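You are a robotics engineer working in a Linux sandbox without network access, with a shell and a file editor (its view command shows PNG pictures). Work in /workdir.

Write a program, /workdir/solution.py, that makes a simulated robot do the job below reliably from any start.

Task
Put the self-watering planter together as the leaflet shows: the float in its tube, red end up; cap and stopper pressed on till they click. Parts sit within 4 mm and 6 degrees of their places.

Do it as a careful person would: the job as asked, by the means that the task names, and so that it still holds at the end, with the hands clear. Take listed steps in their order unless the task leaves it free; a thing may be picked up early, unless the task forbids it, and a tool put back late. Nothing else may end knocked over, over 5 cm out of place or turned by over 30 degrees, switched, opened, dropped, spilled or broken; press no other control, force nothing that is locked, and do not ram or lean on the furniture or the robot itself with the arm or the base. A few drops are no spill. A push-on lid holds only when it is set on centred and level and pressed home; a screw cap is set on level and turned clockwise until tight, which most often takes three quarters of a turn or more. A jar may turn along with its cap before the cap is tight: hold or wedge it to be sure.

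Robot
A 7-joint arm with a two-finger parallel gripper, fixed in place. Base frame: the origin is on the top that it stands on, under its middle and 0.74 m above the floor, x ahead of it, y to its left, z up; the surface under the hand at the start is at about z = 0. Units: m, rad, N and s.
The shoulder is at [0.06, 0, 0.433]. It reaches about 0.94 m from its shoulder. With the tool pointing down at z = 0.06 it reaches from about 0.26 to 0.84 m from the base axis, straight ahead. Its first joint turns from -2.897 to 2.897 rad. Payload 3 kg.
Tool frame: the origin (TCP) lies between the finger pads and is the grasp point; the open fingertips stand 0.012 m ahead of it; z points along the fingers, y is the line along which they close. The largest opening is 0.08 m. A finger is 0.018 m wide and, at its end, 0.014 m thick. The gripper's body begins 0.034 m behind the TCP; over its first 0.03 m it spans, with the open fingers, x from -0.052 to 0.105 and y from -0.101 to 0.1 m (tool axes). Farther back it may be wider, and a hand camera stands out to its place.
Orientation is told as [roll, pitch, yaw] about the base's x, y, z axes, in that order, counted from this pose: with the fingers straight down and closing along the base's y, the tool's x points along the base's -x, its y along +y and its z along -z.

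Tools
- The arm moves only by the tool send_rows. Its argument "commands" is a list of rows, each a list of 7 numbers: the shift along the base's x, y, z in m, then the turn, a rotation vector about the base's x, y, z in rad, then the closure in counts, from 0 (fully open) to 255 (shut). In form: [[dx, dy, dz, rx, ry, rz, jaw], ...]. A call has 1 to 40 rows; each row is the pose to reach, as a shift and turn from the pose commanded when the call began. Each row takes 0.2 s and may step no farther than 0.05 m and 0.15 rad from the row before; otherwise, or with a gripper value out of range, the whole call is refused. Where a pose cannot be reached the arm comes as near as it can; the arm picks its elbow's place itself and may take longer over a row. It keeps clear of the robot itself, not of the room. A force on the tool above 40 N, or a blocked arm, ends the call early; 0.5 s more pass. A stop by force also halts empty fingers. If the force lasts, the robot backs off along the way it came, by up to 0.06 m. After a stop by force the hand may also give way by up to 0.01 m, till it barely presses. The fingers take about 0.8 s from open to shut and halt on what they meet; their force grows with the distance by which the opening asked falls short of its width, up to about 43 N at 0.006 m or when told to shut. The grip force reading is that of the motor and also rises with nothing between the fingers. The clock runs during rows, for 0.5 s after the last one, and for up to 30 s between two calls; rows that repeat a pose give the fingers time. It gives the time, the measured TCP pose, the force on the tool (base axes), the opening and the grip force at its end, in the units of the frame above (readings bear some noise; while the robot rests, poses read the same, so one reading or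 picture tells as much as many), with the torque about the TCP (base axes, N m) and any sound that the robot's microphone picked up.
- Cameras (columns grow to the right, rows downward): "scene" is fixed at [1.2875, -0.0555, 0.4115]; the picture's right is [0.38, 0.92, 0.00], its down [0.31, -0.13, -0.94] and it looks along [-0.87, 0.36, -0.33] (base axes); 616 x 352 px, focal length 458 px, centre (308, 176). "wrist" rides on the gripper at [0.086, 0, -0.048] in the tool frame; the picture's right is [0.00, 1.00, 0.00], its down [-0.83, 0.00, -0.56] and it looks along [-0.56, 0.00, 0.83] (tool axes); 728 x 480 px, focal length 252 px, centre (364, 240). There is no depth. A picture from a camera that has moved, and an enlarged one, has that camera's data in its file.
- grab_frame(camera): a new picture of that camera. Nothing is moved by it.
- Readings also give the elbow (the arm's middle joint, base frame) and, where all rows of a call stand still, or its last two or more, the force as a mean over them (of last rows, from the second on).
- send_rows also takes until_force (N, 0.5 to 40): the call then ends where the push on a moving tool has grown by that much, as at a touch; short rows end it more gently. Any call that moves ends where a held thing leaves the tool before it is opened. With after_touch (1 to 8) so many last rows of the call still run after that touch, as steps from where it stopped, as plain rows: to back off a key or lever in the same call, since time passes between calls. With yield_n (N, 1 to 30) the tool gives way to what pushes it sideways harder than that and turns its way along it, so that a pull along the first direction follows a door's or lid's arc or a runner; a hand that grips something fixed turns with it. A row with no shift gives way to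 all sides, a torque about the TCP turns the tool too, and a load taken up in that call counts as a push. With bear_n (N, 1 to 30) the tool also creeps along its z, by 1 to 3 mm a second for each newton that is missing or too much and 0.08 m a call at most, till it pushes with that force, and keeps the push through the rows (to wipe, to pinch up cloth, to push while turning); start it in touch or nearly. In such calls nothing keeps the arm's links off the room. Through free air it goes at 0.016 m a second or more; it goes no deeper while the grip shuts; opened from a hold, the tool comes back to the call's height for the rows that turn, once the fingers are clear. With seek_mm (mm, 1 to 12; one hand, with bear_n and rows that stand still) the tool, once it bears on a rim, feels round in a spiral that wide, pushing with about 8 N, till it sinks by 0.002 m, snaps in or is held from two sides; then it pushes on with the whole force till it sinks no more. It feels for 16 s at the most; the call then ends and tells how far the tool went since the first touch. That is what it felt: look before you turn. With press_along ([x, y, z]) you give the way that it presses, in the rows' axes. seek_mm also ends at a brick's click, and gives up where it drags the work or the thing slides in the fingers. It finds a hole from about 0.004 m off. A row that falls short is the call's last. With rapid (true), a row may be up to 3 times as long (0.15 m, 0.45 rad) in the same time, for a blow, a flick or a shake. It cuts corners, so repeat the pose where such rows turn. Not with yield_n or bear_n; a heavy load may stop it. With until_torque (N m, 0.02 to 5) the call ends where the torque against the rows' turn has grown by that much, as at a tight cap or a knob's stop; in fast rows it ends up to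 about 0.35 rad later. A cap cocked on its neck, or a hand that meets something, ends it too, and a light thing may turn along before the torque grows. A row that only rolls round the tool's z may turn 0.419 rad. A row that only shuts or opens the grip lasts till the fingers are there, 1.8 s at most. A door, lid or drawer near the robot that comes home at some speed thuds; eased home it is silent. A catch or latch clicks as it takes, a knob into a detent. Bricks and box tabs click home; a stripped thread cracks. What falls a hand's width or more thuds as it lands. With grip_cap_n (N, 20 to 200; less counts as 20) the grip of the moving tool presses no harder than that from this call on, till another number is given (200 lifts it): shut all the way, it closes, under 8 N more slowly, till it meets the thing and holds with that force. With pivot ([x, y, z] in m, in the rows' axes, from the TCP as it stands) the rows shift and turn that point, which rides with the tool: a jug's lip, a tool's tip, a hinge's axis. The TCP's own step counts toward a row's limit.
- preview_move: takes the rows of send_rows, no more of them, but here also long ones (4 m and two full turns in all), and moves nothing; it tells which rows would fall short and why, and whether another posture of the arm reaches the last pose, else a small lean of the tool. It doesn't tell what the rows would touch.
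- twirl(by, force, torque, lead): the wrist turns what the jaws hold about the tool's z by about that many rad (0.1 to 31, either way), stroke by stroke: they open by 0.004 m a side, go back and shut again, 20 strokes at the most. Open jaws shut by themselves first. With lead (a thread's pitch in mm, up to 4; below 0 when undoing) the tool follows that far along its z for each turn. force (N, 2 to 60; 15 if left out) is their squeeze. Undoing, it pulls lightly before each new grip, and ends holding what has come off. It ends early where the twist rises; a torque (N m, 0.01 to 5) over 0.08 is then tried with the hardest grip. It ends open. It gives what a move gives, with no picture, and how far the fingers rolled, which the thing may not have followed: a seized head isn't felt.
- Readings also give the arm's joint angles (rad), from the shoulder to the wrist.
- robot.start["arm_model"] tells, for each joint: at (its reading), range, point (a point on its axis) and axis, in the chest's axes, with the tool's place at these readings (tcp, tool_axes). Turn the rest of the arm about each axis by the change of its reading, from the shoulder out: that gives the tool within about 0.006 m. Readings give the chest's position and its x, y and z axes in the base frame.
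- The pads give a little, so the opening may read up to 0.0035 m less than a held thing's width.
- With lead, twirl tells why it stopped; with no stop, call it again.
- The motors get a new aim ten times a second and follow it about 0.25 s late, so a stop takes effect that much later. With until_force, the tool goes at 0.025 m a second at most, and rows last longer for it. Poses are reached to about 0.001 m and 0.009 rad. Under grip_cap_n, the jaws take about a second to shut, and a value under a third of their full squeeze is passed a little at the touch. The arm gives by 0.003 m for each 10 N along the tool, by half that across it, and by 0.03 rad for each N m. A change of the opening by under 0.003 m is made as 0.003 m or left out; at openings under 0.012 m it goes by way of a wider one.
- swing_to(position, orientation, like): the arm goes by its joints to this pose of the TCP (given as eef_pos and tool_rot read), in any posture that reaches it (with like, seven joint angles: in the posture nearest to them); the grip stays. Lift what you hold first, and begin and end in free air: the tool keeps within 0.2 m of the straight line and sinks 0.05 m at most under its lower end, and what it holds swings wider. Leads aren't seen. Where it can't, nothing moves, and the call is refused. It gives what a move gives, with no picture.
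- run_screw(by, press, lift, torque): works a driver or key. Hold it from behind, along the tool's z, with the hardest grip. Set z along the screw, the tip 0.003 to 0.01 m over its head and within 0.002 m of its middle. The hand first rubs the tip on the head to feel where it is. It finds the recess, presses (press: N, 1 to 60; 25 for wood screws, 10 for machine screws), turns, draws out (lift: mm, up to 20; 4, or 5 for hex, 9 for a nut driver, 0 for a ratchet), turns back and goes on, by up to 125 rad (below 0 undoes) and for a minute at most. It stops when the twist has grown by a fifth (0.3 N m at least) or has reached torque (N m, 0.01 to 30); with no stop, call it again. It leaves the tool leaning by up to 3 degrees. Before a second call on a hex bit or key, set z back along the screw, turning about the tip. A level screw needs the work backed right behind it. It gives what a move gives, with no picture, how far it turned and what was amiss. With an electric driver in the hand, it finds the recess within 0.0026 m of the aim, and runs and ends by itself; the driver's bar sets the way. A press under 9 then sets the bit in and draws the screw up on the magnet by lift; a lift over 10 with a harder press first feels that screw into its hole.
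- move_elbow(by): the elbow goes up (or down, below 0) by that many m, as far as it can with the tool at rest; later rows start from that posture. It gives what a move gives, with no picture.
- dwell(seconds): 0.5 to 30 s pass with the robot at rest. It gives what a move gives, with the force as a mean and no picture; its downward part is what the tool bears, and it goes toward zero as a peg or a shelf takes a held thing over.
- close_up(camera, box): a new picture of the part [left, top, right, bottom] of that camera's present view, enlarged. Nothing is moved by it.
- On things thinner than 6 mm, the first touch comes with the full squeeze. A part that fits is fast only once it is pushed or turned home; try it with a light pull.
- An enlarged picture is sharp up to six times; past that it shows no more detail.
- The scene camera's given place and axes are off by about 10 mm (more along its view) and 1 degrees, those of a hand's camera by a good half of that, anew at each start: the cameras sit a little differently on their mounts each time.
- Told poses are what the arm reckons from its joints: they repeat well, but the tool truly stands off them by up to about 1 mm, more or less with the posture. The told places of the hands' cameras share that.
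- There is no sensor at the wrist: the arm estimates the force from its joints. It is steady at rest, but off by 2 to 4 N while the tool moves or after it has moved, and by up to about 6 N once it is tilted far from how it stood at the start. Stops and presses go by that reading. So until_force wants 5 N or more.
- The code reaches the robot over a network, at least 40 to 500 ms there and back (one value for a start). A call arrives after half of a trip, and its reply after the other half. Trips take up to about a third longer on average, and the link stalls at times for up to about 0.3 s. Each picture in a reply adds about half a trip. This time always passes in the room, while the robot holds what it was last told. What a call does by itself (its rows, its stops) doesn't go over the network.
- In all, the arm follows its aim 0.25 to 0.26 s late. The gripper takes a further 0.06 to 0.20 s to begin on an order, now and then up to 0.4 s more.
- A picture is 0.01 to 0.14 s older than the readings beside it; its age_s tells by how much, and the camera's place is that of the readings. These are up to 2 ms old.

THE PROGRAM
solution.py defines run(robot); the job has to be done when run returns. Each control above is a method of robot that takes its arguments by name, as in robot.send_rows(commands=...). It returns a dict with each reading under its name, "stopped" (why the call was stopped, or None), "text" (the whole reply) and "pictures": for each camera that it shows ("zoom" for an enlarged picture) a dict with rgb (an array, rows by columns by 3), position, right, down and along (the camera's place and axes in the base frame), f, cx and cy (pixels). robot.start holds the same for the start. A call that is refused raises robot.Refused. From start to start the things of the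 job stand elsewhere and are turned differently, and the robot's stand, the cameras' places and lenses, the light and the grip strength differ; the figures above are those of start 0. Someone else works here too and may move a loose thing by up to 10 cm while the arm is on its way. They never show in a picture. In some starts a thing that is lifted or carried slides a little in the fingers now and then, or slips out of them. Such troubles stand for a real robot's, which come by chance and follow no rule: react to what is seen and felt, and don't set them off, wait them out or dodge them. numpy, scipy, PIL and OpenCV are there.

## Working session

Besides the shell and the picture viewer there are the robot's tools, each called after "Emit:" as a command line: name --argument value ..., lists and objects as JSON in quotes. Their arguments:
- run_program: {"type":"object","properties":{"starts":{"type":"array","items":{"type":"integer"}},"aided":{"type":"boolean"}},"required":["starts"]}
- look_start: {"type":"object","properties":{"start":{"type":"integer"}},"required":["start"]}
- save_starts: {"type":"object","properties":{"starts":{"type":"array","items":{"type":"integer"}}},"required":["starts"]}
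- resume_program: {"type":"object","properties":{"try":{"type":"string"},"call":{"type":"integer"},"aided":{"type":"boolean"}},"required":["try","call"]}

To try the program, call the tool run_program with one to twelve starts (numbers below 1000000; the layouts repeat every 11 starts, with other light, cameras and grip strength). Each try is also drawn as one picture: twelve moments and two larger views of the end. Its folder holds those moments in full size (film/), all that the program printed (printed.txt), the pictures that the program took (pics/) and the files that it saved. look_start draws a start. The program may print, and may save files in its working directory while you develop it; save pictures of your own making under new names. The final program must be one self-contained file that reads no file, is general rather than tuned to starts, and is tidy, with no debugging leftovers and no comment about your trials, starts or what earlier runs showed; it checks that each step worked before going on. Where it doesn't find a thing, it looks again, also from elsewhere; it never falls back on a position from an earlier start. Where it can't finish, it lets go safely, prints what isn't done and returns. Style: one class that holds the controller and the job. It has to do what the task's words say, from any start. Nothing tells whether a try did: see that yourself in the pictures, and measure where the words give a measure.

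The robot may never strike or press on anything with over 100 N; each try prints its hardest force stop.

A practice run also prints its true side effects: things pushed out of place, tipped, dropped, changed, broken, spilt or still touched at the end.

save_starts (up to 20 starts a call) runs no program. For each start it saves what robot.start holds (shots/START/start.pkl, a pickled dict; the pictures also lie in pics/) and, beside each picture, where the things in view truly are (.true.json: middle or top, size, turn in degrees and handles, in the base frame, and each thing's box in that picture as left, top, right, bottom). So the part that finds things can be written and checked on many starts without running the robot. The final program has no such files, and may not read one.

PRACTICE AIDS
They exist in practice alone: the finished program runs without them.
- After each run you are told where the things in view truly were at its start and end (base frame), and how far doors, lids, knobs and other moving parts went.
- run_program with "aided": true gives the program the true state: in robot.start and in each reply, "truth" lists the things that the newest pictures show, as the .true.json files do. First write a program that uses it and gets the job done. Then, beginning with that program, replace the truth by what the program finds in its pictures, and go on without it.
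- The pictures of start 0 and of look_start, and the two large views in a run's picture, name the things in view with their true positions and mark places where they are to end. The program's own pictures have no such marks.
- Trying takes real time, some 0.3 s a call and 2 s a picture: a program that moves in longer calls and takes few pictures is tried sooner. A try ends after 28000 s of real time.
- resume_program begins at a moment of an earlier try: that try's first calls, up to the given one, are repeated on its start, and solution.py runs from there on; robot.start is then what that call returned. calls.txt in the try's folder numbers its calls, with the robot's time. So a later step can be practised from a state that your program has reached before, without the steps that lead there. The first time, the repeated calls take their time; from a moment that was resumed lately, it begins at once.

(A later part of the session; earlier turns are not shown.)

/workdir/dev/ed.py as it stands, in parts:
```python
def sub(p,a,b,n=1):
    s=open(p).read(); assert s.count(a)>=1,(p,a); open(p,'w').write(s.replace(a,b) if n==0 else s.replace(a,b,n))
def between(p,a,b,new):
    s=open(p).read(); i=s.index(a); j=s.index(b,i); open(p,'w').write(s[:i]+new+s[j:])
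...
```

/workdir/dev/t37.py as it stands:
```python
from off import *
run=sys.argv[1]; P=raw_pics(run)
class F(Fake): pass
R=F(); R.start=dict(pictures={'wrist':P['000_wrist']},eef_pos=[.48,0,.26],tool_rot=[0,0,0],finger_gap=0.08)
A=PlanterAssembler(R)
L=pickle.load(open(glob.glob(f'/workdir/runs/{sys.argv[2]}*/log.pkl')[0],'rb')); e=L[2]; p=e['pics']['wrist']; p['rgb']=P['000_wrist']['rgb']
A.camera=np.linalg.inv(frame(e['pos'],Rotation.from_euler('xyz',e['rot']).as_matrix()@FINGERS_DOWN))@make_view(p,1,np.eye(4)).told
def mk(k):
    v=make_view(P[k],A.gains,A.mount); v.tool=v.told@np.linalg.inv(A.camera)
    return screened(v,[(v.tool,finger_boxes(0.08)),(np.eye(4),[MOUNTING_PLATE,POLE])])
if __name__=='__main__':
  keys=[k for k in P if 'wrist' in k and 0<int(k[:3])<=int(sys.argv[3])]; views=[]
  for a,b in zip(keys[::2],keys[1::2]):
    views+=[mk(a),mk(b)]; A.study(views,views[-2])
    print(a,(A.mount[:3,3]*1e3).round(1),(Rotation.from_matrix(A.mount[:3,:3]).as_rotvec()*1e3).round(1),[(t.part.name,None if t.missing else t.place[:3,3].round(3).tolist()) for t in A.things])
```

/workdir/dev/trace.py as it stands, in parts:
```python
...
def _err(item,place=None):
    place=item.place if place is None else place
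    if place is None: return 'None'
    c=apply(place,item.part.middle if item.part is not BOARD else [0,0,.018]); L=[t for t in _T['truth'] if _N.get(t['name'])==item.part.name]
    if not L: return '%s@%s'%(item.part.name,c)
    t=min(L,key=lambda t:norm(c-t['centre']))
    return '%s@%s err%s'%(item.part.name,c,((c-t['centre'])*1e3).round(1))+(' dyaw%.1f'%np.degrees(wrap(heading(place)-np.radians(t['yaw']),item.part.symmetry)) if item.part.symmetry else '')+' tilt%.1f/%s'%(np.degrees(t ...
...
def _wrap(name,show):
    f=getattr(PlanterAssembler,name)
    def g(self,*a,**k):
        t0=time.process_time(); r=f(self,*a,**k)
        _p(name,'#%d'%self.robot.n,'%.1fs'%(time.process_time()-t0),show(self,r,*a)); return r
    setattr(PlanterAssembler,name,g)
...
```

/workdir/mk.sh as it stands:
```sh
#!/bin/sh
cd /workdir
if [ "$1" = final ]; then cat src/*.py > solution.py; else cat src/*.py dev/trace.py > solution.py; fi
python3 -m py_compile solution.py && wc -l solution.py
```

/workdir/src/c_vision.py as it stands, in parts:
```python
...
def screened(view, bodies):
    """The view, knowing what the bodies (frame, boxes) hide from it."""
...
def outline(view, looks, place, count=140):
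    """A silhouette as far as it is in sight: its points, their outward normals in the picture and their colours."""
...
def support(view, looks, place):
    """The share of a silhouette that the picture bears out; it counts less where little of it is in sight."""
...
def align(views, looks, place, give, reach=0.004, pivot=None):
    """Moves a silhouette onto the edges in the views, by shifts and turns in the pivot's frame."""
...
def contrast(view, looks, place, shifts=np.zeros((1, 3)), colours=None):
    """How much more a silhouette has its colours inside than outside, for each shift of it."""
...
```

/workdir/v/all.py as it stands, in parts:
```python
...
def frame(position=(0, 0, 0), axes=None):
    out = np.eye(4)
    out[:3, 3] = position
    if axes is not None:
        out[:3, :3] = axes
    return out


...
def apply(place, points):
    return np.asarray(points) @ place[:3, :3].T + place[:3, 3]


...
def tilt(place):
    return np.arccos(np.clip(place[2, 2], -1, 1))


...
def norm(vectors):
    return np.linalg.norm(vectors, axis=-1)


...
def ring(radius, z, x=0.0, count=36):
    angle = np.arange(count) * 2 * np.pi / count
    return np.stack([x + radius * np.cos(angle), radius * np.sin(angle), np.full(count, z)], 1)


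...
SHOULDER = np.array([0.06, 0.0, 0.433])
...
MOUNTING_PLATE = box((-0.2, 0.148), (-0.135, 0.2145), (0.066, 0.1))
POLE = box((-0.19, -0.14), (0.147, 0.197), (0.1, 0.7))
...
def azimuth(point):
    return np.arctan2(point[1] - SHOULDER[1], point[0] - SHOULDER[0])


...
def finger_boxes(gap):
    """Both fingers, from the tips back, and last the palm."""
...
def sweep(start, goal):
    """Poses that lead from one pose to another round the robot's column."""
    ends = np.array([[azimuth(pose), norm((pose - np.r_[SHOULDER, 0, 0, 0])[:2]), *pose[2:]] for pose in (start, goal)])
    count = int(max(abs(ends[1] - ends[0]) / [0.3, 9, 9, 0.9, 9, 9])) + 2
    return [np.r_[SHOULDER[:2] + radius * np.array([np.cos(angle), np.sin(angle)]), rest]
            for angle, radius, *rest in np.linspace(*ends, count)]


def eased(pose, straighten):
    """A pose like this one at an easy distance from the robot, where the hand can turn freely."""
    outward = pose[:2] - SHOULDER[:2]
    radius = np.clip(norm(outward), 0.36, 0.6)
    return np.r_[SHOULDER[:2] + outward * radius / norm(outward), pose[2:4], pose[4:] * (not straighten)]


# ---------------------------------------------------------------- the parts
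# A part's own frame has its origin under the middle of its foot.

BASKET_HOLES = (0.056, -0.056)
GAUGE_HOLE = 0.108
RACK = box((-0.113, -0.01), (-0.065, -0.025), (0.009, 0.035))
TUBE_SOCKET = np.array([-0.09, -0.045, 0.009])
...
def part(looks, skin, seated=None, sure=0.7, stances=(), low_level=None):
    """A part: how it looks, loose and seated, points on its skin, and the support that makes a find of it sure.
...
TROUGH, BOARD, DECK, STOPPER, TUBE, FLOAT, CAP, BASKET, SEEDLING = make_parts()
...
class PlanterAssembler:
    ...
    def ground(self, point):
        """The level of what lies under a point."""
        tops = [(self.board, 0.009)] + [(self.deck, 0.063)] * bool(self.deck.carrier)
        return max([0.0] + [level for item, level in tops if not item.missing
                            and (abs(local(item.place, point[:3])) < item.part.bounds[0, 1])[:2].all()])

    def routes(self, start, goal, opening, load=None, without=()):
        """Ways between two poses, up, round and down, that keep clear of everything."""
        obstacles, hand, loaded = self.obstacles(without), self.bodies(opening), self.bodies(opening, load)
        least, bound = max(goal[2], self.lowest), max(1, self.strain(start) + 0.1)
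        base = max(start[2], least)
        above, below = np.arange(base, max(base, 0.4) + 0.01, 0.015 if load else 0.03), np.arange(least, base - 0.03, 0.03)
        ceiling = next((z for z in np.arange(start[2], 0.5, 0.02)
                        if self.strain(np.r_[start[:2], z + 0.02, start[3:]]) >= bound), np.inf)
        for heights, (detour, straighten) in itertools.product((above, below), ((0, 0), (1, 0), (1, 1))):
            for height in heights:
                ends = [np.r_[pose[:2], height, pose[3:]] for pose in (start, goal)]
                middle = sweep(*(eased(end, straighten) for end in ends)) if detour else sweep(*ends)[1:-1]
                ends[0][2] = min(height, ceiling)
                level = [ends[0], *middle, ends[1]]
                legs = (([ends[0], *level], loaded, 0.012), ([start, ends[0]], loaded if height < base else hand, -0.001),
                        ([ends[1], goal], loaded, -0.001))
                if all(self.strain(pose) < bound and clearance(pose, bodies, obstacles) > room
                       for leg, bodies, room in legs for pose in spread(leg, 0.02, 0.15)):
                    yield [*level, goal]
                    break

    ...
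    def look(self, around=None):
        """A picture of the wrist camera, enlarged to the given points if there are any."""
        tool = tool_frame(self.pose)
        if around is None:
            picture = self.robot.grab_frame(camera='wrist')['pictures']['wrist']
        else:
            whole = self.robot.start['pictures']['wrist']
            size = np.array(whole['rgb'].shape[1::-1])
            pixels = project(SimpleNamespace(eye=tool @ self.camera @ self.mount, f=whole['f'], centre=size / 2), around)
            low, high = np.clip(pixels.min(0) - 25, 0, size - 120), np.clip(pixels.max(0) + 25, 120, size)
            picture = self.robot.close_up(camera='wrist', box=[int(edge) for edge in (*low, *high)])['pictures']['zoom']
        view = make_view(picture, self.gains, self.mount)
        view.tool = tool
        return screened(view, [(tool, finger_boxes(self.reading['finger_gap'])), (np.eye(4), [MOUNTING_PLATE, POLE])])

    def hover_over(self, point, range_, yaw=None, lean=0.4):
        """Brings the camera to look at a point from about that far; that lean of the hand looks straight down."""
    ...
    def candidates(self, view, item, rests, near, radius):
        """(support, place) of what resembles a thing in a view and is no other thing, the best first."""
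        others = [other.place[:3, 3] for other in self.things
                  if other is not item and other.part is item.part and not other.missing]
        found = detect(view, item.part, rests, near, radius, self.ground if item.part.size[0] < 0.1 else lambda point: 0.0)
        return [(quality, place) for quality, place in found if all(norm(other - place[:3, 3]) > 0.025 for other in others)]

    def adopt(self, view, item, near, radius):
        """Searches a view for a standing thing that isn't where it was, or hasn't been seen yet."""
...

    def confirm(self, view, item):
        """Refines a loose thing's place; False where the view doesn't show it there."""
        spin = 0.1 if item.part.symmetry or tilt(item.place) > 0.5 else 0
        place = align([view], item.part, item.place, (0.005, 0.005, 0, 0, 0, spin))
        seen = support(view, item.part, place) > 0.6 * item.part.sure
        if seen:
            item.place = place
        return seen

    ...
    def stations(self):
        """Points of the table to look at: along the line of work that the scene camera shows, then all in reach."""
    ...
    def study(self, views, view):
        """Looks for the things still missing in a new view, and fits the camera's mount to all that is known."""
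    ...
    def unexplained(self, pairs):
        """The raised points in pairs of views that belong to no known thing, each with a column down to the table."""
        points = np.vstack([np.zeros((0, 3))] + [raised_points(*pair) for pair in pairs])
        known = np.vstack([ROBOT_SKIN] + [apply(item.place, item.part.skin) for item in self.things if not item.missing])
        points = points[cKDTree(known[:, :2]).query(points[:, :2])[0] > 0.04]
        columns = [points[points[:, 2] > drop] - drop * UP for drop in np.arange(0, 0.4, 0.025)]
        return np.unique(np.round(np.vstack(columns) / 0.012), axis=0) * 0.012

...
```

```bash
cd /workdir; sed -n 461,910p src/d_job.py
```

```text
                elif item.missing or contrast(view, item.part, item.place)[0] < 0.1:
                    if item.part is not TUBE and self.adopt(view, item, item.place[:3, 3], 0.13):
                        shown.append(item)
        return shown

    def stations(self):
        """Points of the table to look at: along the line of work that the scene camera shows, then all in reach."""
        picture = self.robot.grab_frame(camera='scene')['pictures']['scene']
        view = make_view(picture, colour_cast(picture['rgb']), np.eye(4))
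        troughs = detect(view, TROUGH, standing(TROUGH), SHOULDER, 0.8)
        trough = troughs[0][1] if troughs else upright(*self.pose[:2], 0, azimuth(self.pose) + np.pi / 2)
        boards = [found for side in (-0.3, 0.3)
                  for found in detect(view, BOARD, standing(BOARD), apply(trough, [side, 0, 0]), 0.12)]
        quality, board = max(boards, key=lambda found: found[0], default=(0, None))
        self.set_row(board if quality > BOARD.sure else trough, 0.02)
        along = self.row[:3, 0] * np.sign(self.row[:3, 0] @ (trough[:3, 3] - SHOULDER))
        yield from (trough[:3, 3] * [1, 1, 0] + side * along for side in (0, -0.3, 0.3))
        grid = [SHOULDER * [1, 1, 0] + turn(angle * UP)[:, 0] * radius
                for angle in np.arange(-2.2, 2.3, 0.55) for radius in (0.38, 0.65)]
        yield from sorted(grid, key=lambda point: norm(point - trough[:3, 3]))[:9]

    def set_row(self, place, margin=0.0):
        place = upright(*place[:2, 3], 0, heading(place) + np.pi * (local(place, SHOULDER)[1] > 0))
        self.row = place @ frame((0, -margin, 0))

    def survey(self):
        """Finds all things and what stands around them, and calibrates the camera on the way."""
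        self.grip(0.08)
        pairs, views = [], []
        for count, point in enumerate(self.stations(), 1):
            self.lowest = 0.3
            if self.hover_over(point, 0.42):
                first = self.look()
                aside = [shifted(self.pose, side * tool_frame(self.pose)[:3, 1]) for side in (0.04, -0.04)]
                self.follow([min(aside, key=lambda pose: self.strain(pose) + local(self.row, pose[:3])[1])])
                pairs.append((first, self.look()))
                views += pairs[-1]
                self.study(views, first)
            self.lowest = 0.0
            if count < 3:
                continue
            self.clutter = self.unexplained(pairs)
            if count == 3 or not any(item.missing for item in self.things):
                point = point if self.board.missing else self.board.place[:3, 3]
                for yaw in (1.6, 3.1):
                    if self.hover_over(point, 0.3, azimuth(point) + yaw):
                        views.append(self.look())
                        self.study(views, views[-1])
                self.clutter = self.unexplained(pairs)
            if not any(item.missing for item in self.things):
                return

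    def study(self, views, view):
        """Looks for the things still missing in a new view, and fits the camera's mount to all that is known."""
        for item in self.things:
            if item.missing and item.part not in (BOARD, TUBE):
                self.adopt(view, item, view.eye[:3, 3], 0.35)
        if self.board.missing and not self.float.missing and self.adopt(view, self.board, self.float.place[:3, 3], 0.15):
            self.board.place = min((self.board.place @ upright(0, 0, 0, flip) for flip in (0, np.pi)),
                                   key=lambda place: norm(apply(place, RACK[0]) - self.float.place[:3, 3]))
        if not self.board.missing:
            self.set_row(self.board.place)
            if self.tube.missing:
                self.tube.place = self.board.place @ frame(TUBE_SOCKET)
                self.tube.missing = not self.confirm(view, self.tube)
        known = [(item, [other for other in views if norm(other.eye[:3, 3] - item.place[:3, 3]) < 0.55] or [view])
                 for item in self.things if not item.missing]
        for item, near in known:
            if item.part not in (TROUGH, BOARD, DECK):
                level = self.ground(item.place[:3, 3])
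                item.place = settled(near[-1], item.part, item.place, min(level, 0.009))
        sightings = [entry for entry in known if entry[0].part in (DECK, STOPPER, CAP, BASKET) or len(known) < 5]
        if sightings:
            self.mount = calibrate(sightings, self.mount)
        for other in views:
            other.eye = other.told @ self.mount
        for item, near in known:
            item.place = align(near, item.part, item.place, (0.01, 0.01, 0, 0, 0, 0.05 * bool(item.part.symmetry)), 0.008)

    def unexplained(self, pairs):
        """The raised points in pairs of views that belong to no known thing, each with a column down to the table."""
        points = np.vstack([np.zeros((0, 3))] + [raised_points(*pair) for pair in pairs])
        known = np.vstack([ROBOT_SKIN] + [apply(item.place, item.part.skin) for item in self.things if not item.missing])
        points = points[cKDTree(known[:, :2]).query(points[:, :2])[0] > 0.04]
        columns = [points[points[:, 2] > drop] - drop * UP for drop in np.arange(0, 0.4, 0.025)]
        return np.unique(np.round(np.vstack(columns) / 0.012), axis=0) * 0.012

    def find(self, item):
        """Looks for a loose thing, however it lies: from above its last place, then from round about."""
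        if item.place is None:
            self.survey()
            return not item.missing
        kind, last = item.part, apply(item.place, item.part.middle) * [1, 1, 0]
        item.missing, self.lowest, finds, tried = True, 0.16, [], []
        self.grip(0.08)
        for shift in ((0, 0), (0, -0.16), (0.16, 0), (-0.16, 0), (0, 0.1), (0.24, -0.22), (-0.24, -0.22)):
            point = last + self.row[:3, :2] @ shift
            if not self.hover_over(point, 0.3):
                continue
            view = self.look_for(item)
            hints = [(quality, place, apply(place, kind.middle)) for rests in (standing(kind), *fallen(kind))
                     for quality, place in self.candidates(view, item, rests, point, 0.2) if quality > 0.4 * kind.sure]
            hints = sorted((hint for hint in hints if all(norm(hint[2] - spot) > 0.02 for spot in tried)),
                           key=lambda hint: -hint[0])
            if hints:
                point = hints[0][2]
                places = [place for _, place, middle in hints if norm(middle - point) < 0.05]
                finds.append(locate([view, *self.side_views(item, point)], kind, places, self.ground))
                tried.append(point)
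                if finds[-1][0] > 0.85 * kind.sure:
                    break
        quality, place = max(finds, key=lambda find: find[0], default=(0, None))
        if quality > 0.6 * kind.sure:
            item.place, item.missing = place, False
        self.lowest = 0.0
        return not item.missing

    def look_for(self, item, around=None):
        """A picture in which no other thing passes for this one."""
        others = [(other.part.seated if other.carrier else other.part, other.place) for other in self.things
                  if other is not item and not other.missing]
        return blinded(self.look(around), {colour for _, colour in item.part.solids} & COLOURS.keys(), others)

    def side_views(self, item, point):
        """Two near pictures of a point, from different sides."""
        around = point + CUBE * (0.035 + item.part.bounds[0, 1].max()) * [1, 1, 0.3]
        yaws = sorted(azimuth(point) + np.array([-0.2, 1.8]), key=lambda yaw: abs(yaw - self.pose[3]))
        return [self.look_for(item, around) for yaw in yaws if self.hover_over(point, 0.22, yaw, 0.0)]

    def find_planter(self):
        """Measures the trough from above, by its deck once that is in; it looks farther where it was moved."""
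        base = self.deck if self.deck.carrier else self.trough
        looks = base.part.seated
        for range_, yaw in ((0.25, None), (0.34, heading(base.place)), (0.3, heading(base.place) + np.pi)):
            if not self.hover_over(np.r_[base.place[:2, 3], 0.07], range_, yaw, max(self.pose[4], 0) if self.held else 0.4):
                continue
            view = self.uncovered(self.look())
            place = align([view], looks, base.place, (0.005, 0.005, 0, 0, 0, 0.03))
            found = [(support(view, looks, place), place)]
            if found[0][0] < 0.7:
                level = base.place[2, 3]
                found += [(quality, settled(view, looks, place, level)) for quality, place in
                          detect(view, looks, standing(looks), base.place[:3, 3], 0.14, lambda point: level)]
            quality, place = max(found, key=lambda entry: entry[0])
            if quality > 0.5:
                place = place @ upright(0, 0, 0, np.pi * (abs(wrap(heading(place) - heading(base.place))) > np.pi / 2))
                if not self.held or norm(place[:3, 3] - base.place[:3, 3]) > 0.004:
                    self.shift_assembly(self.trough, place @ np.linalg.inv(base.place) @ self.trough.place)
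                return True
        return False

    def uncovered(self, view):
        """The view, knowing what the load and the things built into the deck hide of it."""
        covers = [(item.place, item.part.bounds) for item in self.things if item.carrier and item is not self.deck]
        return screened(view, covers + ([(self.load_place(), self.held.part.bounds)] if self.held else []))

    def shift_assembly(self, base, place):
        """Puts a thing at a new place, along with all that is built into it."""
        change = place @ np.linalg.inv(base.place)
        for item in self.things:
            if item.carrier is base:
                self.shift_assembly(item, change @ item.place)
        base.place = place

    def sight_planter(self, view):
        """False where a view tells that the planter was moved; once the deck is in, its place is refined as well."""
        view = self.uncovered(view)
        if not self.deck.carrier:
            return outline(view, TROUGH, self.trough.place).share < 0.15 or contrast(view, TROUGH, self.trough.place)[0] > 0.12
        place = align([view], DECK.seated, self.deck.place, (0.004, 0.004, 0, 0, 0, 0.02))
        line = outline(view, DECK.seated, place)
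        seen = len(line.points) > 20 and support(view, DECK.seated, place) > 0.35 * min(1, line.share / 0.6)
        if seen and self.pose[4] > -0.55:
            self.shift_assembly(self.deck, place)
        return seen

    def sight_load(self, view):
        """Measures how the held thing lies: it may slide and swing between the pads, and turn about its own axis."""
        kind, tool, place = self.held.part, tool_frame(self.pose), self.load_place()
        forward = np.cross(tool[:3, 1], place[:3, 2])
        pivot = frame(tool[:3, 3], np.stack([forward, np.cross(place[:3, 2], forward), place[:3, 2]], 1))
        give = (0.001, 0.0004, 0.002, 0, 0.03, 0.03 * bool(kind.symmetry))
        fits = [align([view], kind, place, give, reach, pivot) for reach in (0.003, 0.012)]
        quality = [support(view, kind, fit) for fit in fits]
        self.grasp = np.linalg.inv(tool) @ fits[int(quality[1] > quality[0] + 0.08)]

    # ------------------------------------------------------------ handling

    def pick(self, item, plans):
        """Takes a thing, or drags it, by the first hold that plans gives for it; returns that hold, or None."""
        doubted = None
        for _ in range(7):
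            if item.missing and not self.find(item):
                return None
            hold, planned = next(filter(None, plans(item)), None), item.place
            if hold is None:
                return None
            self.grip(hold.opening)
            if not self.follow(hold.route):
                continue
            found_twice = doubted is not None and norm(doubted[:3, 3] - planned[:3, 3]) < 0.005
            if item not in self.refresh(self.look()) and not found_twice:
                item.missing, doubted = True, planned
                continue
            change = motion(item.part, planned, item.place)
            if hold.target is None:
                change = frame(apply(item.place, hold.spot) - apply(planned, hold.spot))
            hover, pose, *lift = (pose_of(change @ tool_frame(step), step[3])
                                  for step in (hold.hover, hold.pose, *hold.lift))
            room = self.approaches(pose, self.bodies(hold.opening), self.obstacles(near=pose))[0]
            if norm((pose - hold.pose) * POSE_SCALE) > 0.012 or room < 0.0005 or not self.follow([hover]):
                continue
            if self.descend(pose):
                if hold.target is None:
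                    self.drag(item, lift, hold)
                    return hold
                if (found_twice or self.between_fingers(item)) and self.close_on(item, hold, pose):
                    self.move(lift, 0.012)
                    return hold
            item.missing, doubted = True, planned
            self.let_go(hold.opening, hold.way)
        return None

    def drag(self, item, path, hold):
        """Takes a lying thing along with the fingertips, which are in or behind it."""
        self.move(path, 0.005, until_force=10)
        item.place, item.missing = frame((self.pose - hold.lift[-1])[:3] * [1, 1, 0]) @ hold.end, True
        self.let_go(hold.opening, hold.way)

    def descend(self, pose):
        self.creep(pose, 0.004, 7)
        return norm((self.pose - pose) * POSE_SCALE) < 0.004

    def between_fingers(self, item):
        view = self.look()
        place = align([view], item.part, item.place, (0.002, 0.002, 0, 0, 0, 0.02 * bool(item.part.symmetry)), 0.003)
        return norm(place[:3, 3] - item.place[:3, 3]) < 0.004 and (
            contrast(view, item.part, place)[0] > 0.08 or support(view, item.part, place) > 0.3)

    def close_on(self, item, hold, pose):
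        """Shuts the fingers on a thing, near the pose of a hold; False where they didn't get it."""
        self.grip(0)
        if abs(self.reading['finger_gap'] + 0.0015 - hold.width) > 0.005:
            return False
        self.held, self.width = item, hold.width
        self.grasp = frame(local(tool_frame(self.pose), pose[:3]) * [1, 0, 1]) @ hold.grasp
        item.place = tool_frame(pose) @ hold.grasp
        return True

    def twist(self, item, target):
        """Turns a seated thing on the spot, from above, till it stands as the leaflet shows; False where it can't."""
        angle, options = -askew(item.place, target), []
        obstacles = self.obstacles([item], item.place[:3, 3])
        for hold in self.holds(item):
            poses, bodies = spread([hold.pose, hold.pose + [0, 0, 0, angle, 0, 0]], 1, 0.1), self.bodies(hold.width)
            room = min(clearance(pose, bodies, obstacles, 0.012) for pose in poses)
            if abs(hold.pose[4:]).max() < 0.3 and room > 0.003 and self.strain(poses[-1]) < 1:
                options.append((hold.cost + 0.012 / room, hold, poses[-1]))
        for _, hold, end in sorted(options, key=lambda option: option[0])[:8]:
            route = self.route_to(hold.hover, [hold.pose, end])
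            if route:
                self.grip(hold.opening)
                if self.follow(route) and self.descend(hold.pose) and self.close_on(item, hold, hold.pose):
                    self.move([end], until_force=10)
                    item.place = upright(*item.place[:3, 3], heading(item.place) + self.pose[3] - hold.pose[3])
                self.let_go(hold.width + 0.007, hold.way)
                return True
        return False

    def insert(self, target):
        """Lowers the held thing into its seat and lets go of it there; False where it is still in the hand or lost."""
        item, carrier, sought, rounds = self.held, target.carrier, False, [7, len(FEELING_SPOTS)]
        for _ in range(6):
            release = self.bring_over(target)
            if not self.held or not rounds:
                return False
            if release is None:
                continue
            around = [apply(self.load_place(), corners(item.part.bounds))]
            around += [apply(self.trough.place, corners(TROUGH.bounds))] if carrier else []
            view = self.look(np.vstack(around))
            self.sight_load(view)
            if carrier and not self.sight_planter(view) and not sought:
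                sought = True
                self.find_planter()
                continue
            places = [seat_place(target, release.spin + flip) for flip in (0, item.part.symmetry)]
            place = max(places, key=lambda option: np.trace(option @ np.linalg.inv(self.load_place())))
            home = pose_of(place @ np.linalg.inv(self.grasp), self.pose[3])
            if norm((home - release.pose)[3:]) > 0.15:
                continue
            if self.lower(target, home, release.drop, FEELING_SPOTS[:rounds.pop(0) if carrier else 1]):
                item.place = frame((self.pose - home)[:3] * [1, 1, 0]) @ place
                self.let_go(release.opening, release.way)
                return True
            if self.held:
                self.move([np.r_[self.pose[:2], max(self.pose[2], release.hover[2]), self.pose[3:]]], 0.01)
        return False

    def bring_over(self, target):
        """Carries the held thing to just over its seat; returns the release that it is ready for."""
        releases = self.releases(self.held, self.grasp, self.width, target, self.pose[3])[:8] if self.held else []
        for release in releases:
            route = self.route_to(release.hover, [release.pose])
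            if route:
                return release if self.follow(route) else None
        return None

    def lower(self, target, home, drop, spots):
        """Feels for the seat at spots round the aim; True once the load is home, or as near as it is to be let go."""
        self.clicked = False
        for spot in spots:
            aim = shifted(home, spot)
            above = shifted(aim, (target.depth + 0.004) * UP)
            level = max(self.pose[2], above[2])
            way = [np.r_[self.pose[:2], level, self.pose[3:]], np.r_[above[:2], level, above[3:]], above]
            if not self.move(way, 0.01, until_force=15):
                return False
            self.creep(shifted(aim, (drop or -0.003) * UP), 0.0025, 6)
            short = self.pose[2] - home[2] - drop
            if not self.held or short < (0.003 if target.carrier and not target.clicks else 0.005):
                return bool(self.held) and (not target.clicks or self.press(home[2]))
        return False

    def press(self, level):
        """Pushes the load down ever harder till it clicks, then takes the force off."""
        for force in (12, 20, 30):
            if self.held and not self.clicked:
                self.move([np.r_[self.pose[:2], level - 0.002 - 0.0004 * force, self.pose[3:]]], 0.001, until_force=force)
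                if self.reading['wrist_force'][2] > 5:
                    self.send([shifted(self.pose, 0.0003 * self.reading['wrist_force'][2] * UP)])
        return bool(self.held) and self.clicked

    def let_go(self, opening, way):
        self.held = None
        self.grip(opening)
        self.move([shifted(self.pose, way * back) for back in (0.02, 0.065)], 0.012)

    def put_aside(self):
        """Frees the hand: on the bare table if it can, else by lowering its load till it touches."""
        item = self.held
        for target in self.free_seats(item) if item else ():
            if self.held and self.insert(target):
                item.missing = True
        if self.held:
            self.move([shifted(self.pose, -apply(self.load_place(), item.part.skin)[:, 2].min() * UP)], 0.005, until_force=6)
        if self.held:
            item.place, item.missing = self.load_place(), True
            self.let_go(self.width + 0.018, UP)

    def inspect(self, item, target):
        """Whether a thing is in its seat, as seen from where the hand is, or else from above."""
        looks, place = item.part.seated, seat_place(target)
        for attempt in range(3):
            if attempt and not self.hover_over(apply(place, item.part.bounds[0].sum(0) * UP), 0.17,
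                                               self.pose[3] + np.pi / 2 * (attempt - 1), 0.4 / attempt):
                continue
            view = self.look()
            spins = np.arange(12) * np.pi / 12 if item.part is SEEDLING else [0]
            start = max((item.place @ upright(0, 0, 0, spin) for spin in spins),
                        key=lambda spun: contrast(view, looks, spun)[0])
            fit = align([view], looks, start, (0.002, 0.002, 0.0005, 0, 0, 0.1 * bool(looks.symmetry)), 0.003)
            if support(view, looks, fit) > 0.35 and norm(fit[:3, 3] - place[:3, 3]) < 0.005:
                item.place = right_way([view], looks, fit) if looks.symmetry else item.place
                return item is not self.deck or abs(askew(item.place, target)) < 1
        if self.find(item) and norm(item.place[:3, 3] - place[:3, 3]) > 0.005:
            return False
        item.place, item.missing = place, False
        return True

    def make_room(self, item):
        """Puts aside a thing that keeps the hand from this one, or else pushes it into the open; False where it can't."""
        if item.missing:
            return False
        for other in self.hindrances(item):
            if self.pick(other, lambda it: self.plans(it, None)):
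                self.put_aside()
                return True
        return bool(self.pick(item, lambda it: [self.plan_shove(it)]))

    def build_in(self, target):
        """One step of the leaflet: returns the thing that sits in the seat after it, or None."""
        loose = [other for other in self.things if other.part is target.part and not other.carrier]
        item, failed, misses = None, [], 0
        for _ in range(14):
            item = item or min(loose, key=lambda other: (failed.count(other), other.missing or norm(other.place[:2, 3])))
            hold = self.pick(item, lambda it: self.plans(it, target))
            if hold is None:
                if all(other in [*failed, item] for other in loose) and not self.make_room(item) and item in failed:
                    break
                failed, item = [*failed, item], None
                continue
            if self.held and self.insert(hold.target):
                item.missing = hold.target is not target
                if not item.missing and self.inspect(item, target) and self.straighten(item, target):
                    item.carrier = target.carrier
                    return item
            misses += bool(self.held)
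            self.put_aside()
            if misses == 4:
                break
            if hold.target is target:
                self.find_planter()
        return None

    def straighten(self, item, target):
        """Gives a seated seedling the turn that the leaflet shows; False where it is out of its seat after that."""
        for _ in range(3):
            if item.part is not SEEDLING or abs(askew(item.place, target)) < 0.07 or not self.twist(item, target):
                break
            if not self.inspect(item, target):
                return False
        return True

    def assemble(self):
        """Takes the steps of the leaflet in their order, as far as they work; returns those that are left undone."""
        steps = [seat(DECK, self.trough, (0, 0, 0.058), 0.012),
                 seat(STOPPER, self.deck, (0, 0, 0.015), 0.009, clicks=True),
                 seat(TUBE, self.deck, (GAUGE_HOLE, 0, -0.0485), 0.0535),
                 seat(FLOAT, self.tube, (0, 0, 0.004), 0.1, (0.027, 0.045)),
                 seat(CAP, self.tube, (0, 0, 0.094), 0.01, clicks=True),
                 *(seat(BASKET, self.deck, (x, 0, -0.03), 0.035, (0, 0.003)) for x in BASKET_HOLES)]
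        while steps:
            item = self.build_in(steps[0])
            if item is None:
                break
            if abs(askew(item.place, steps.pop(0))) > 0.1:
                print(f'Not done: a {item.part.name} is in its place, but is turned askew.')
            if item.part is BASKET:
                item.place = self.deck.place @ frame(local(self.deck.place, item.place[:3, 3]))
                steps.append(seat(SEEDLING, item, (0, 0, 0.004), 0.042, (0, 0.0045)))
        return steps

    def run(self):
        self.survey()
        if self.trough.missing or not self.find_planter():
            print('Not done: the trough was not found, so nothing is assembled.')
            return
        if not self.board.missing and local(self.trough.place, self.board.place[:3, 3])[0] < 0:
            self.trough.place = self.trough.place @ upright(0, 0, 0, np.pi)
        for step in self.assemble()[:1]:
            print(f'Not done: the {step.part.name} is not in its place, nor is what follows it in the leaflet.')
        self.hover_over(self.trough.place[:3, 3], 0.36)


def run(robot):
    PlanterAssembler(robot).run()
```

```bash
cd /workdir; cat dev/trace.py; cat dev/off.py; cat dev/s.sh dev/tr.sh dev/ed.py; ls runs | tail -20
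```

```text
# ---- development only
import pickle, time
_LOG=[]; _T={'truth':[]}
_N={'planter trough':'trough','planter deck':'deck','filler stopper':'stopper','gauge tube':'tube','gauge float':'float','gauge cap':'cap','net basket':'basket','seedling plug':'seedling','seedling board':'board'}
np.set_printoptions(precision=3,suppress=True,linewidth=200)
_F=open('trace.txt','w')
def _p(*a): print(*a,file=_F,flush=True)
def _err(item,place=None):
    place=item.place if place is None else place
    if place is None: return 'None'
    c=apply(place,item.part.middle if item.part is not BOARD else [0,0,.018]); L=[t for t in _T['truth'] if _N.get(t['name'])==item.part.name]
    if not L: return '%s@%s'%(item.part.name,c)
    t=min(L,key=lambda t:norm(c-t['centre']))
    return '%s@%s err%s'%(item.part.name,c,((c-t['centre'])*1e3).round(1))+(' dyaw%.1f'%np.degrees(wrap(heading(place)-np.radians(t['yaw']),item.part.symmetry)) if item.part.symmetry else '')+' tilt%.1f/%s'%(np.degrees(tilt(place)),t['tilt'])
class _Proxy:
    def __init__(s,r): s._r=r; s.start=r.start; s.Refused=r.Refused; s.n=0
    def __getattr__(s,name):
        def f(**k):
            s.n+=1
            A=_T.get('A'); D=_T.get('drop')
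            if name=='send_rows' and D and A.held and _T.get('carry') and A.held.part.name in D and D[A.held.part.name]:
                rows=[list(x) for x in k['commands']]; f=D[A.held.part.name].pop(0)
                if f>=0:
                    i=min(len(rows)-1,int(f if f>=1 else f*len(rows))); j=255*(1-(A.width+0.012)/0.08)
                    rows=rows[:i+1]+[x[:6]+[j] for x in (rows[i+1:]+[rows[-1]]*5)[:4]]
                    s._r.send_rows(commands=rows[-40:] if len(rows)<=40 else rows[:40]); k=dict(commands=[[0]*6+[255]]); _p('DROP',A.held.part.name,i)
            try: r=getattr(s._r,name)(**k)
            except s._r.Refused as e: _p('   #%d REFUSED'%s.n,name,str(e)[:200]); raise
            if r.get('truth') and r.get('pictures'): _T['truth']=r['truth']
            A=_T.get('A')
            if name=='preview_move':
                if r.get('would fall short'): _p('   #%d preview %d rows:'%(s.n,len(k['commands'])),str(r['would fall short'])[:130])
            elif name in('grab_frame','close_up'):
                _LOG.append(dict(tag='c%d'%s.n,pics={k:dict(p,rgb=cv2.imencode('.jpg',p['rgb'],[1,97])[1].tobytes()) for k,p in r['pictures'].items()},gains=A.gains,pos=A.reading['eef_pos'],rot=A.reading['tool_rot'],gap=A.reading['finger_gap'],truth=_T['truth'],mount=A.mount,grasp=A.grasp,held=A.held and A.held.part.name,places=[(t.part.name,t.place) for t in A.things]))
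            else:
                _p('   #%d t%.0f %s'%(s.n,r['time'],name[:5]),np.array(r['eef_pos']),np.array(r['tool_rot'][::-1]).round(2),'gap',r['finger_gap'],'F',r['wrist_force'],'q',np.array(r['joint angles']).round(1),k.get('until_force',''),r.get('heard') or '',(r['stopped'] or '').replace('the force on the tool changed by as much as was asked','touch').split(';')[0][11:120],(r['text'][:300] if 'seek_mm' in k else ''))
            return r
        return f
def _wrap(name,show):
    f=getattr(PlanterAssembler,name)
    def g(self,*a,**k):
        t0=time.process_time(); r=f(self,*a,**k)
        _p(name,'#%d'%self.robot.n,'%.1fs'%(time.process_time()-t0),show(self,r,*a)); return r
    setattr(PlanterAssembler,name,g)
_wrap('study',lambda s,r,*a:(s.mount[:3,3]*1e3).round(1).tolist()+[t.part.name for t in s.things if t.missing])
_wrap('survey',lambda s,r:'\n   '+'\n   '.join(_err(t) for t in s.things))
_wrap('plan',lambda s,r,i,t,h:(i.part.name,r and (r.pose,round(r.opening,3),r.way,round(r.cost,2))))
_wrap('plan_tow',lambda s,r,h:r and (r.pose,len(r.lift),r.lift[-1],r.spot))
_wrap('drag',lambda s,r,i,*a:_err(i))
_wrap('plan_shove',lambda s,r,h:r and (r.pose,r.lift[-1]))
_wrap('refresh',lambda s,r,v:[t.part.name for t in s.things if t in r])
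_wrap('find',lambda s,r,i:(r,_err(i)))
_wrap('pick',lambda s,r,i,t:(bool(r),i.part.name,'drag' if r and not r.target else 'aside' if r and not r.target.carrier else ''))
_wrap('find_planter',lambda s,r:(r,_err(s.trough)))
_wrap('between_fingers',lambda s,r,i:(r,_err(i)))
_wrap('sight_load',lambda s,r,v:(_err(s.held,tool_frame(s.pose)@s.grasp),round(support(v,s.held.part,tool_frame(s.pose)@s.grasp),2)))
_wrap('sight_planter',lambda s,r,v:(r,_err(s.deck if s.deck.carrier else s.trough)))
_wrap('insert',lambda s,r,t:(r,t.part.name))
_wrap('lower',lambda s,r,t,h,d,sp:(r,t.part.name,((s.pose-h)[:3]*1e3).round(1),round(d*1e3),h[3:].round(2)))
_wrap('inspect',lambda s,r,i,t:(r,_err(i),(local(t.carrier.place@t.offset,i.place[:3,3])*1e3).round(1)))
for _n in globals().get('_MORE',()): _wrap(_n,lambda s,r,*a:str(r)[:60])
_send=PlanterAssembler.send
def _send2(s,poses,**o):
    r=_send(s,poses,**o)
    if not s.reading['stopped']: _p('      off',((s.pose-poses[-1])*1e3).round(1).tolist())
    return r
PlanterAssembler.send=_send2
_bring=PlanterAssembler.bring_over
def _bring2(s,t):
    _T['carry']=bool(t.carrier)
    try: return _bring(s,t)
    finally: _T['carry']=False
PlanterAssembler.bring_over=_bring2
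_locate=locate
def locate(views,looks,hints,ground):
    r=_locate(views,looks,hints,ground); _p('locate',len(views),len(hints),round(r[0],2),apply(r[1],looks.middle),round(np.degrees(tilt(r[1])))); return r
_wrap('twist',lambda s,r,i,t:(r,_err(i)))
_PARTS={p.name:p for p in (TROUGH,BOARD,DECK,STOPPER,TUBE,FLOAT,CAP,BASKET,SEEDLING)}
_build=PlanterAssembler.build_in; _T['done']=[]; _T['skip']=[]
def _build2(s,target):
    if _T['skip']:
        i=_T['skip'].pop(0); _T['done'].append(i)
        if i<0: r=thing(-1,target.part); r.place=seat_place(target); return r
        return s.things[i]
    ids=[id(t) for t in s.things]
    st={k:v for k,v in vars(s).items() if k not in('robot','things','trough','deck','stopper','cap','float','board','tube','held')}
    pickle.dump(dict(st=st,things=[(t.place,t.carrier and ids.index(id(t.carrier)),t.missing) for t in s.things],done=_T['done'],pics=_T['pics']),open('state_%d.pkl'%s.robot.n,'wb'))
    _p('STEP #%d'%s.robot.n,target.part.name)
    r=_build(s,target) if target.carrier.carrier or target.carrier is s.trough else None
    if not r and _T['drop'] and target.part is not DECK:
        print('FAIL',target.part.name); r=thing(-1,target.part); r.place=seat_place(target); _T['done'].append(-1); return r
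    if r: _T['done'].append(ids.index(id(r)))
    return r
PlanterAssembler.build_in=_build2
def run(robot):
    P=_Proxy(robot); S=None
    rng=np.random.default_rng(int(robot.start['pictures']['wrist']['rgb'].sum()) if 'pictures' in robot.start and robot.start['pictures'] else 0)
    R=lambda:float(rng.integers(1,5)) if rng.random()<0.7 else float(rng.uniform(0.2,0.9))
    _T['drop']=eval(open('/workdir/dev/drops.txt').read(),dict(R=R))
    if robot.start['time']>1:
        path=open('/workdir/dev/resume.txt').read().strip(); S=pickle.load(open(path,'rb')); P.n=int(path.split('_')[-1][:-4])
        P.start=dict(robot.start,pictures=S['pics'])
    _T['pics']={'wrist':P.start['pictures']['wrist']}
    A=_T['A']=PlanterAssembler(P)
    if S:
        vars(A).update(S['st']); _T['skip']=list(S['done'])
        for t,(p,c,m) in zip(A.things,S['things']): t.place,t.carrier,t.missing=p,None if c is None else A.things[c],m
        A.survey=lambda:vars(A).pop('survey'); A.find_planter=lambda:bool(vars(A).pop('find_planter'))
    try: A.run()
    finally: pickle.dump(_LOG,open('log.pkl','wb'))
import sys; sys.path.insert(0,'/workdir/dev')
from lib import *
class Fake:
    class Refused(Exception): pass
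    def preview_move(s,**k): return {}
def state(run,n):
    S=pickle.load(open(glob.glob(f'/workdir/runs/{run}*/state_{n}.pkl')[0],'rb'))
    R=Fake(); R.start=dict(S['st']['reading'],pictures=S['pics']); A=PlanterAssembler(R); vars(A).update(S['st'])
    for t,(p,c,m) in zip(A.things,S['things']): t.place,t.carrier,t.missing=p,None if c is None else A.things[c],m
    return A
#!/bin/sh
for r in "$@"; do for d in /workdir/runs/$r*; do n=$(basename $d); echo "== $n"; /workdir/dev/tr.sh $n 0 9999 "^(STEP|DROP|locate|twist|lower|find |find_pl.*False|put|pick.*(aside|False)|between.*False|sight_pl.*False|inspect.*(seedl|False)|plan.*None)|block|limit|left the|REFUS" | sed -E "s/@\[[^]]*\]//; s/tilt0.0\/0//; s/^STEP (#[0-9]+) (.*)/\n\1\2:/; s/^lower #[0-9]+ \((True|False), '[a-z]+', \((\[[^]]*\])\).*/\1\2/; s/^ *(#[0-9]+) .*left the tool.*/\1 LEFT/; s/^(inspect.*), \(\[.*/\1/" | tr -d "'(),"| cut -c1-140 | tr '\n' ' ' | sed -E 's/ +/ /g; s/True//g; s/ #[0-9]+ ([a-z]+) None/ NONE/g; s/(plan NONE )+/noplan /g; s/ locate [0-9] [0-9]+/ L/g'; echo; cat $d/printed.txt; done; done
#!/bin/sh
# tr.sh run from to : compact trace between two call numbers
python3 - "$@" <<'P'
import sys,re,glob
a,b=int(sys.argv[2]),int(sys.argv[3]); n=0
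for l in open(glob.glob(f'/workdir/runs/{sys.argv[1]}*/trace.txt')[0]):
    m=re.search(r'#(\d+)',l); n=int(m.group(1)) if m else n
    if a<=n<=b and (len(sys.argv)<5 or re.search(sys.argv[4],l)):
        l=l.replace('np.float64','').replace('np.True_','True').replace('np.False_','False').replace('array','').replace('send_','')
        if 'Q' not in sys.argv: l=re.sub(r' q \[[^\]]*\]','',l)
        print(re.sub(r' +',' ',re.sub(r' t\d+ | \d+\.\ds ',' ',l)).rstrip()[:260])
P
def sub(p,a,b,n=1):
    s=open(p).read(); assert s.count(a)>=1,(p,a); open(p,'w').write(s.replace(a,b) if n==0 else s.replace(a,b,n))
def between(p,a,b,new):
    s=open(p).read(); i=s.index(a); j=s.index(b,i); open(p,'w').write(s[:i]+new+s[j:])
A,B,C,D=('/workdir/src/a_geometry.py','/workdir/src/b_parts.py','/workdir/src/c_vision.py','/workdir/src/d_job.py'); T='/workdir/dev/trace.py'
020_start8
021_start8
022_start8
023_start8
024_start8
025_start8
026_start8
027_start8
028_start8
029_start0
029_start10
029_start6
030_start0
030_start10
030_start6
031_start22
031_start23
031_start24
032_start22
032_start23
```

```bash
cd /workdir; cp -r src src_033; cat > /tmp/e1.py <<'E'
exec(open('dev/ed.py').read())
sub(A,'''    return np.r_[SHOULDER[:2] + outward * radius / norm(outward), pose[2:4], pose[4:] * (not straighten)]
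''','''    return np.r_[SHOULDER[:2] + outward * radius / norm(outward), pose[2:4], pose[4:] * (not straighten)]


# Each gives the poses between the two ends of a way.
DETOURS = (lambda start, goal: sweep(start, goal)[1:-1],
           lambda start, goal: [],
           lambda start, goal: sweep(eased(start, False), eased(goal, False)),
           lambda start, goal: sweep(eased(start, True), eased(goal, True)))
''')
sub(D,"for heights, (detour, straighten) in itertools.product((above, below), ((0, 0), (1, 0), (1, 1))):","for heights, detour in itertools.product((above, below), DETOURS):")
sub(D,"middle = sweep(*(eased(end, straighten) for end in ends)) if detour else sweep(*ends)[1:-1]","middle = detour(*ends)")
between(D,"    def confirm(self, view, item):","    def stations(self):",'''    def confirm(self, view, item, slack=0.0):
        """The place near its last one, or slack farther, at which a view shows a loose thing; or None."""
        give = (0.005, 0.005, 0, 0, 0, 0.1 if item.part.symmetry or tilt(item.place) > 0.5 else 0)
        shifts = np.vstack([np.zeros(3), ring(slack, 0, count=6 * bool(slack))])
        fits = [align([view], item.part, frame(shift) @ item.place, give) for shift in shifts]
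        quality = np.array([support(view, item.part, fit) for fit in fits])
        best = np.argmax(quality - 0.05 * shifts.any(1))
        return fits[best] if quality[best] > 0.6 * item.part.sure else None

    def refresh(self, view, wanted):
        """Measures the wanted thing, and follows the other loose things that were moved; False where it isn't shown."""
        shown = False
        for item in self.things:
            if item.carrier or item is self.held or item.part in (TROUGH, BOARD):
                continue
            if item.place is None:
                self.adopt(view, item, view.eye[:3, 3], 0.25)
            elif norm(item.place[:3, 3] - view.eye[:3, 3]) < 0.45 and outline(view, item.part, item.place).share > 0.4:
                place = None if item.missing else self.confirm(view, item, 0.005 * (item is wanted))
                if place is not None and item is wanted:
                    item.place, shown = place, True
                elif place is None and (item.missing or contrast(view, item.part, item.place)[0] < 0.1):
                    adopted = item.part is not TUBE and self.adopt(view, item, item.place[:3, 3], 0.13)
                    shown |= adopted and item is wanted
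        return shown

''')
sub(D,"if item not in self.refresh(self.look()) and not found_twice:","if not self.refresh(self.look(), item) and not found_twice:")
sub(D,"self.tube.missing = not self.confirm(view, self.tube)","self.tube.missing = self.confirm(view, self.tube) is None")
between(D,"            self.clutter = self.unexplained(pairs)\n            if count == 3","    def study(self",'''            self.clutter = self.unexplained(pairs)
            for yaw in list(sides) if count == 3 or not self.board.missing else ():
                point = point if self.board.missing else self.board.place[:3, 3]
                if self.hover_over(point, 0.3, azimuth(point) + yaw):
                    if not self.board.missing:
                        sides.remove(yaw)
                    views.append(self.look())
                    self.study(views, views[-1])
                    self.clutter = self.unexplained(pairs)
            if not any(item.missing for item in self.things):
                return

''')
sub(D,"pairs, views = [], []\n","pairs, views, sides = [], [], [1.6, 3.1]\n")
sub(D,'''        return screened(view, [(tool, finger_boxes(self.reading['finger_gap'])), (np.eye(4), [MOUNTING_PLATE, POLE])])
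''','''        covers = [(tool, finger_boxes(self.reading['finger_gap'])), (np.eye(4), [MOUNTING_PLATE, POLE])]
        return screened(view, covers + [(self.board.place, [RACK])] * (not self.board.missing))
''')
sub(D,'''        kind, last = item.part, apply(item.place, item.part.middle) * [1, 1, 0]
''','''        kind, last = item.part, apply(item.place, item.part.middle) * [1, 1, 0]
        rested = apply(item.place, kind.skin)[:, 2].min() < self.ground(last) + 0.005
''')
sub(D,'''            hints = sorted((hint for hint in hints if all(''','''            if rested and not tried:
                place = align([view], kind, item.place, (0.005, 0.005, 0, 0, 0, 0.1 * bool(kind.symmetry)), 0.006)
                hints += [(support(view, kind, place), place, apply(place, kind.middle))]
            hints = sorted((hint for hint in hints if hint[0] > 0.4 * kind.sure and all(''')
sub(D,'''for quality, place in self.candidates(view, item, rests, point, 0.2) if quality > 0.4 * kind.sure]''','''for quality, place in self.candidates(view, item, rests, point, 0.2)]''')
sub(T,"_wrap('refresh',lambda s,r,v:[t.part.name for t in s.things if t in r])","_wrap('refresh',lambda s,r,v,i:(r,_err(i)))")
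E
python3 /tmp/e1.py; ./mk.sh; cat dev/t38.py; cat dev/lib.py
```

```text
1972 solution.py
import sys; sys.argv=['','031_start23','032_start23']
__name__='x'; exec(open('t37.py').read())
A.mount=frame([-.0073,-.0007,.0086],turn([-.0035,0,-.0017]))
print(A.gains)
ims=[]
for kind,keys,c,g in ((STOPPER,('103_wrist','106_zoom','110_zoom'),(0.735,0.235,0.021),.009),(TUBE,('198_wrist',),(0.545,0.235,0.061),.009),(TUBE,('202_wrist',),(0.545,0.235,0.061),.009),(TUBE,('205_wrist','208_zoom','212_zoom'),(0.545,0.235,0.061),.009),(TUBE,('218_wrist','221_zoom','225_zoom'),(0.545,0.235,0.061),.009),(TUBE,('303_wrist',),(0.511,0.092,0.052),0),(TUBE,('306_wrist',),(0.511,0.092,0.052),0),(TUBE,('312_wrist','316_zoom','319_zoom'),(0.511,0.092,0.052),0),(TUBE,('339_wrist','342_zoom','345_zoom'),(0.511,0.092,0.052),0)):
    vs=[mk(k) for k in keys]; c=np.array(c); true=frame(c-kind.middle)
    fit_=align(vs,kind,true,(.005,.005,0,0,0,0))
    print(kind.name,keys,'true support',[round(support(v,kind,fit_),2) for v in vs],((fit_-true)[:3,3]*1e3).round(1))
    H=sorted((e for rests in (standing(kind),*fallen(kind)) for e in detect(vs[0],kind,rests,c,0.2,lambda p:g) if e[0]>0.4*kind.sure),key=lambda e:-e[0])
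    print('   hints',[(float(round(q,2)),int(norm((apply(p,kind.middle)-c)[:2])*1e3),round(np.degrees(tilt(p)))) for q,p in H[:6]])
    if len(vs)>1 and H:
        q,p=locate(vs,kind,[h[1] for h in H if norm(apply(h[1],kind.middle)-apply(H[0][1],kind.middle))<0.05],lambda p:g); print('   locate',round(q,2),((apply(p,kind.middle)-c)*1e3).round(1),round(np.degrees(tilt(p))))
    for v in vs:
        u=project(v,c); r=int(0.05*v.f/local(v.eye,c)[2])
        im=cv2.getRectSubPix(draw(v,[(kind,fit_)]) if len(sys.argv)>9 else np.clip(v.rgb,0,255).astype('u1'),(2*r,2*r),tuple(map(float,u))); ims.append(cv2.resize(im,(240,240),interpolation=cv2.INTER_CUBIC))
while len(ims)%7: ims.append(ims[0]*0)
cv2.imwrite('/workdir/v/a.png',np.vstack([np.hstack(ims[i:i+7]) for i in range(0,len(ims),7)])[:,:,::-1])
import pickle,glob,sys,time,os,json
src=''.join(open(f).read() for f in sorted(glob.glob('/workdir/src/*.py')))
exec(compile(src,'/workdir/v/all.py','exec'),globals()); open('/workdir/v/all.py','w').write(src)
np.set_printoptions(precision=3,suppress=True,linewidth=170)
NAMES={'planter trough':TROUGH,'planter deck':DECK,'filler stopper':STOPPER,'gauge tube':TUBE,'gauge float':FLOAT,'gauge cap':CAP,'net basket':BASKET,'seedling plug':SEEDLING,'seedling board':BOARD}
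PARTS={p.name:p for p in NAMES.values()}
def load(run,mount=None,tags=None):
    L=pickle.load(open(glob.glob(f'/workdir/runs/{run}*/log.pkl')[0],'rb')); out={}; gains=None
    for e in L:
        p=e['pics'].get('zoom') or e['pics'].get('wrist')
        if p is None or 'scene' in e['pics']: continue
        if gains is None and 'gains' not in e: gains=colour_cast(p['rgb'])
        if tags and e['tag'] not in tags: continue
        if isinstance(p['rgb'],bytes): p['rgb']=cv2.imdecode(np.frombuffer(p['rgb'],'u1'),1)
        T=frame(e['pos'],Rotation.from_euler('xyz',e['rot']).as_matrix()@FINGERS_DOWN)
        v=screened(make_view(p,e.get('gains',gains),e['mount'] if mount is None else mount),[(T,finger_boxes(e['gap'])),(np.eye(4),[MOUNTING_PLATE,POLE])]); v.truth=e['truth']; v.tool=T; v.gap=e['gap']; v.e=e
        tag=e['tag']
        while tag in out: tag+="'"
        out[tag]=v
    return out
def true_places(v,part):
    return [upright(t['centre'][0],t['centre'][1],t['foot_top_z'][0],np.radians(t['yaw'])) for t in v.truth if NAMES.get(t['name']) is part]
def draw(v,items,im=None):
    im=np.ascontiguousarray(np.clip(v.rgb,0,255).astype('u1')) if im is None else im
    for part,place in items:
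        for u in project(v,outline(v,part,place).points): cv2.circle(im,tuple(np.round(u*16).astype(int).tolist()),int(10*v.grain),(255,0,255),-1,cv2.LINE_AA,4)
    return im
def fit(i,w=728,h=480):
    s=min(w/i.shape[1],h/i.shape[0]); i=cv2.resize(i,None,fx=s,fy=s,interpolation=cv2.INTER_AREA)[:h,:w]; o=np.zeros((h,w,3),'u1'); o[:i.shape[0],:i.shape[1]]=i; return o
def sheet(ims,cols,scale=1,out='/workdir/v/a.png'):
    ims=[fit(i,int(728*scale),int(480*scale)) for i in ims]
    while len(ims)%cols: ims.append(ims[0]*0)
    cv2.imwrite(out,np.vstack([np.hstack(ims[i:i+cols]) for i in range(0,len(ims),cols)])[:,:,::-1])
def raw_pics(run):
    out={}
    for f in sorted(glob.glob(f'/workdir/runs/{run}*/pics/*.png')):
        j=json.load(open(f[:-3]+'json')); j['rgb']=cv2.imread(f)[:,:,::-1].copy(); out[os.path.basename(f)[:-4]]=j
    return out
```

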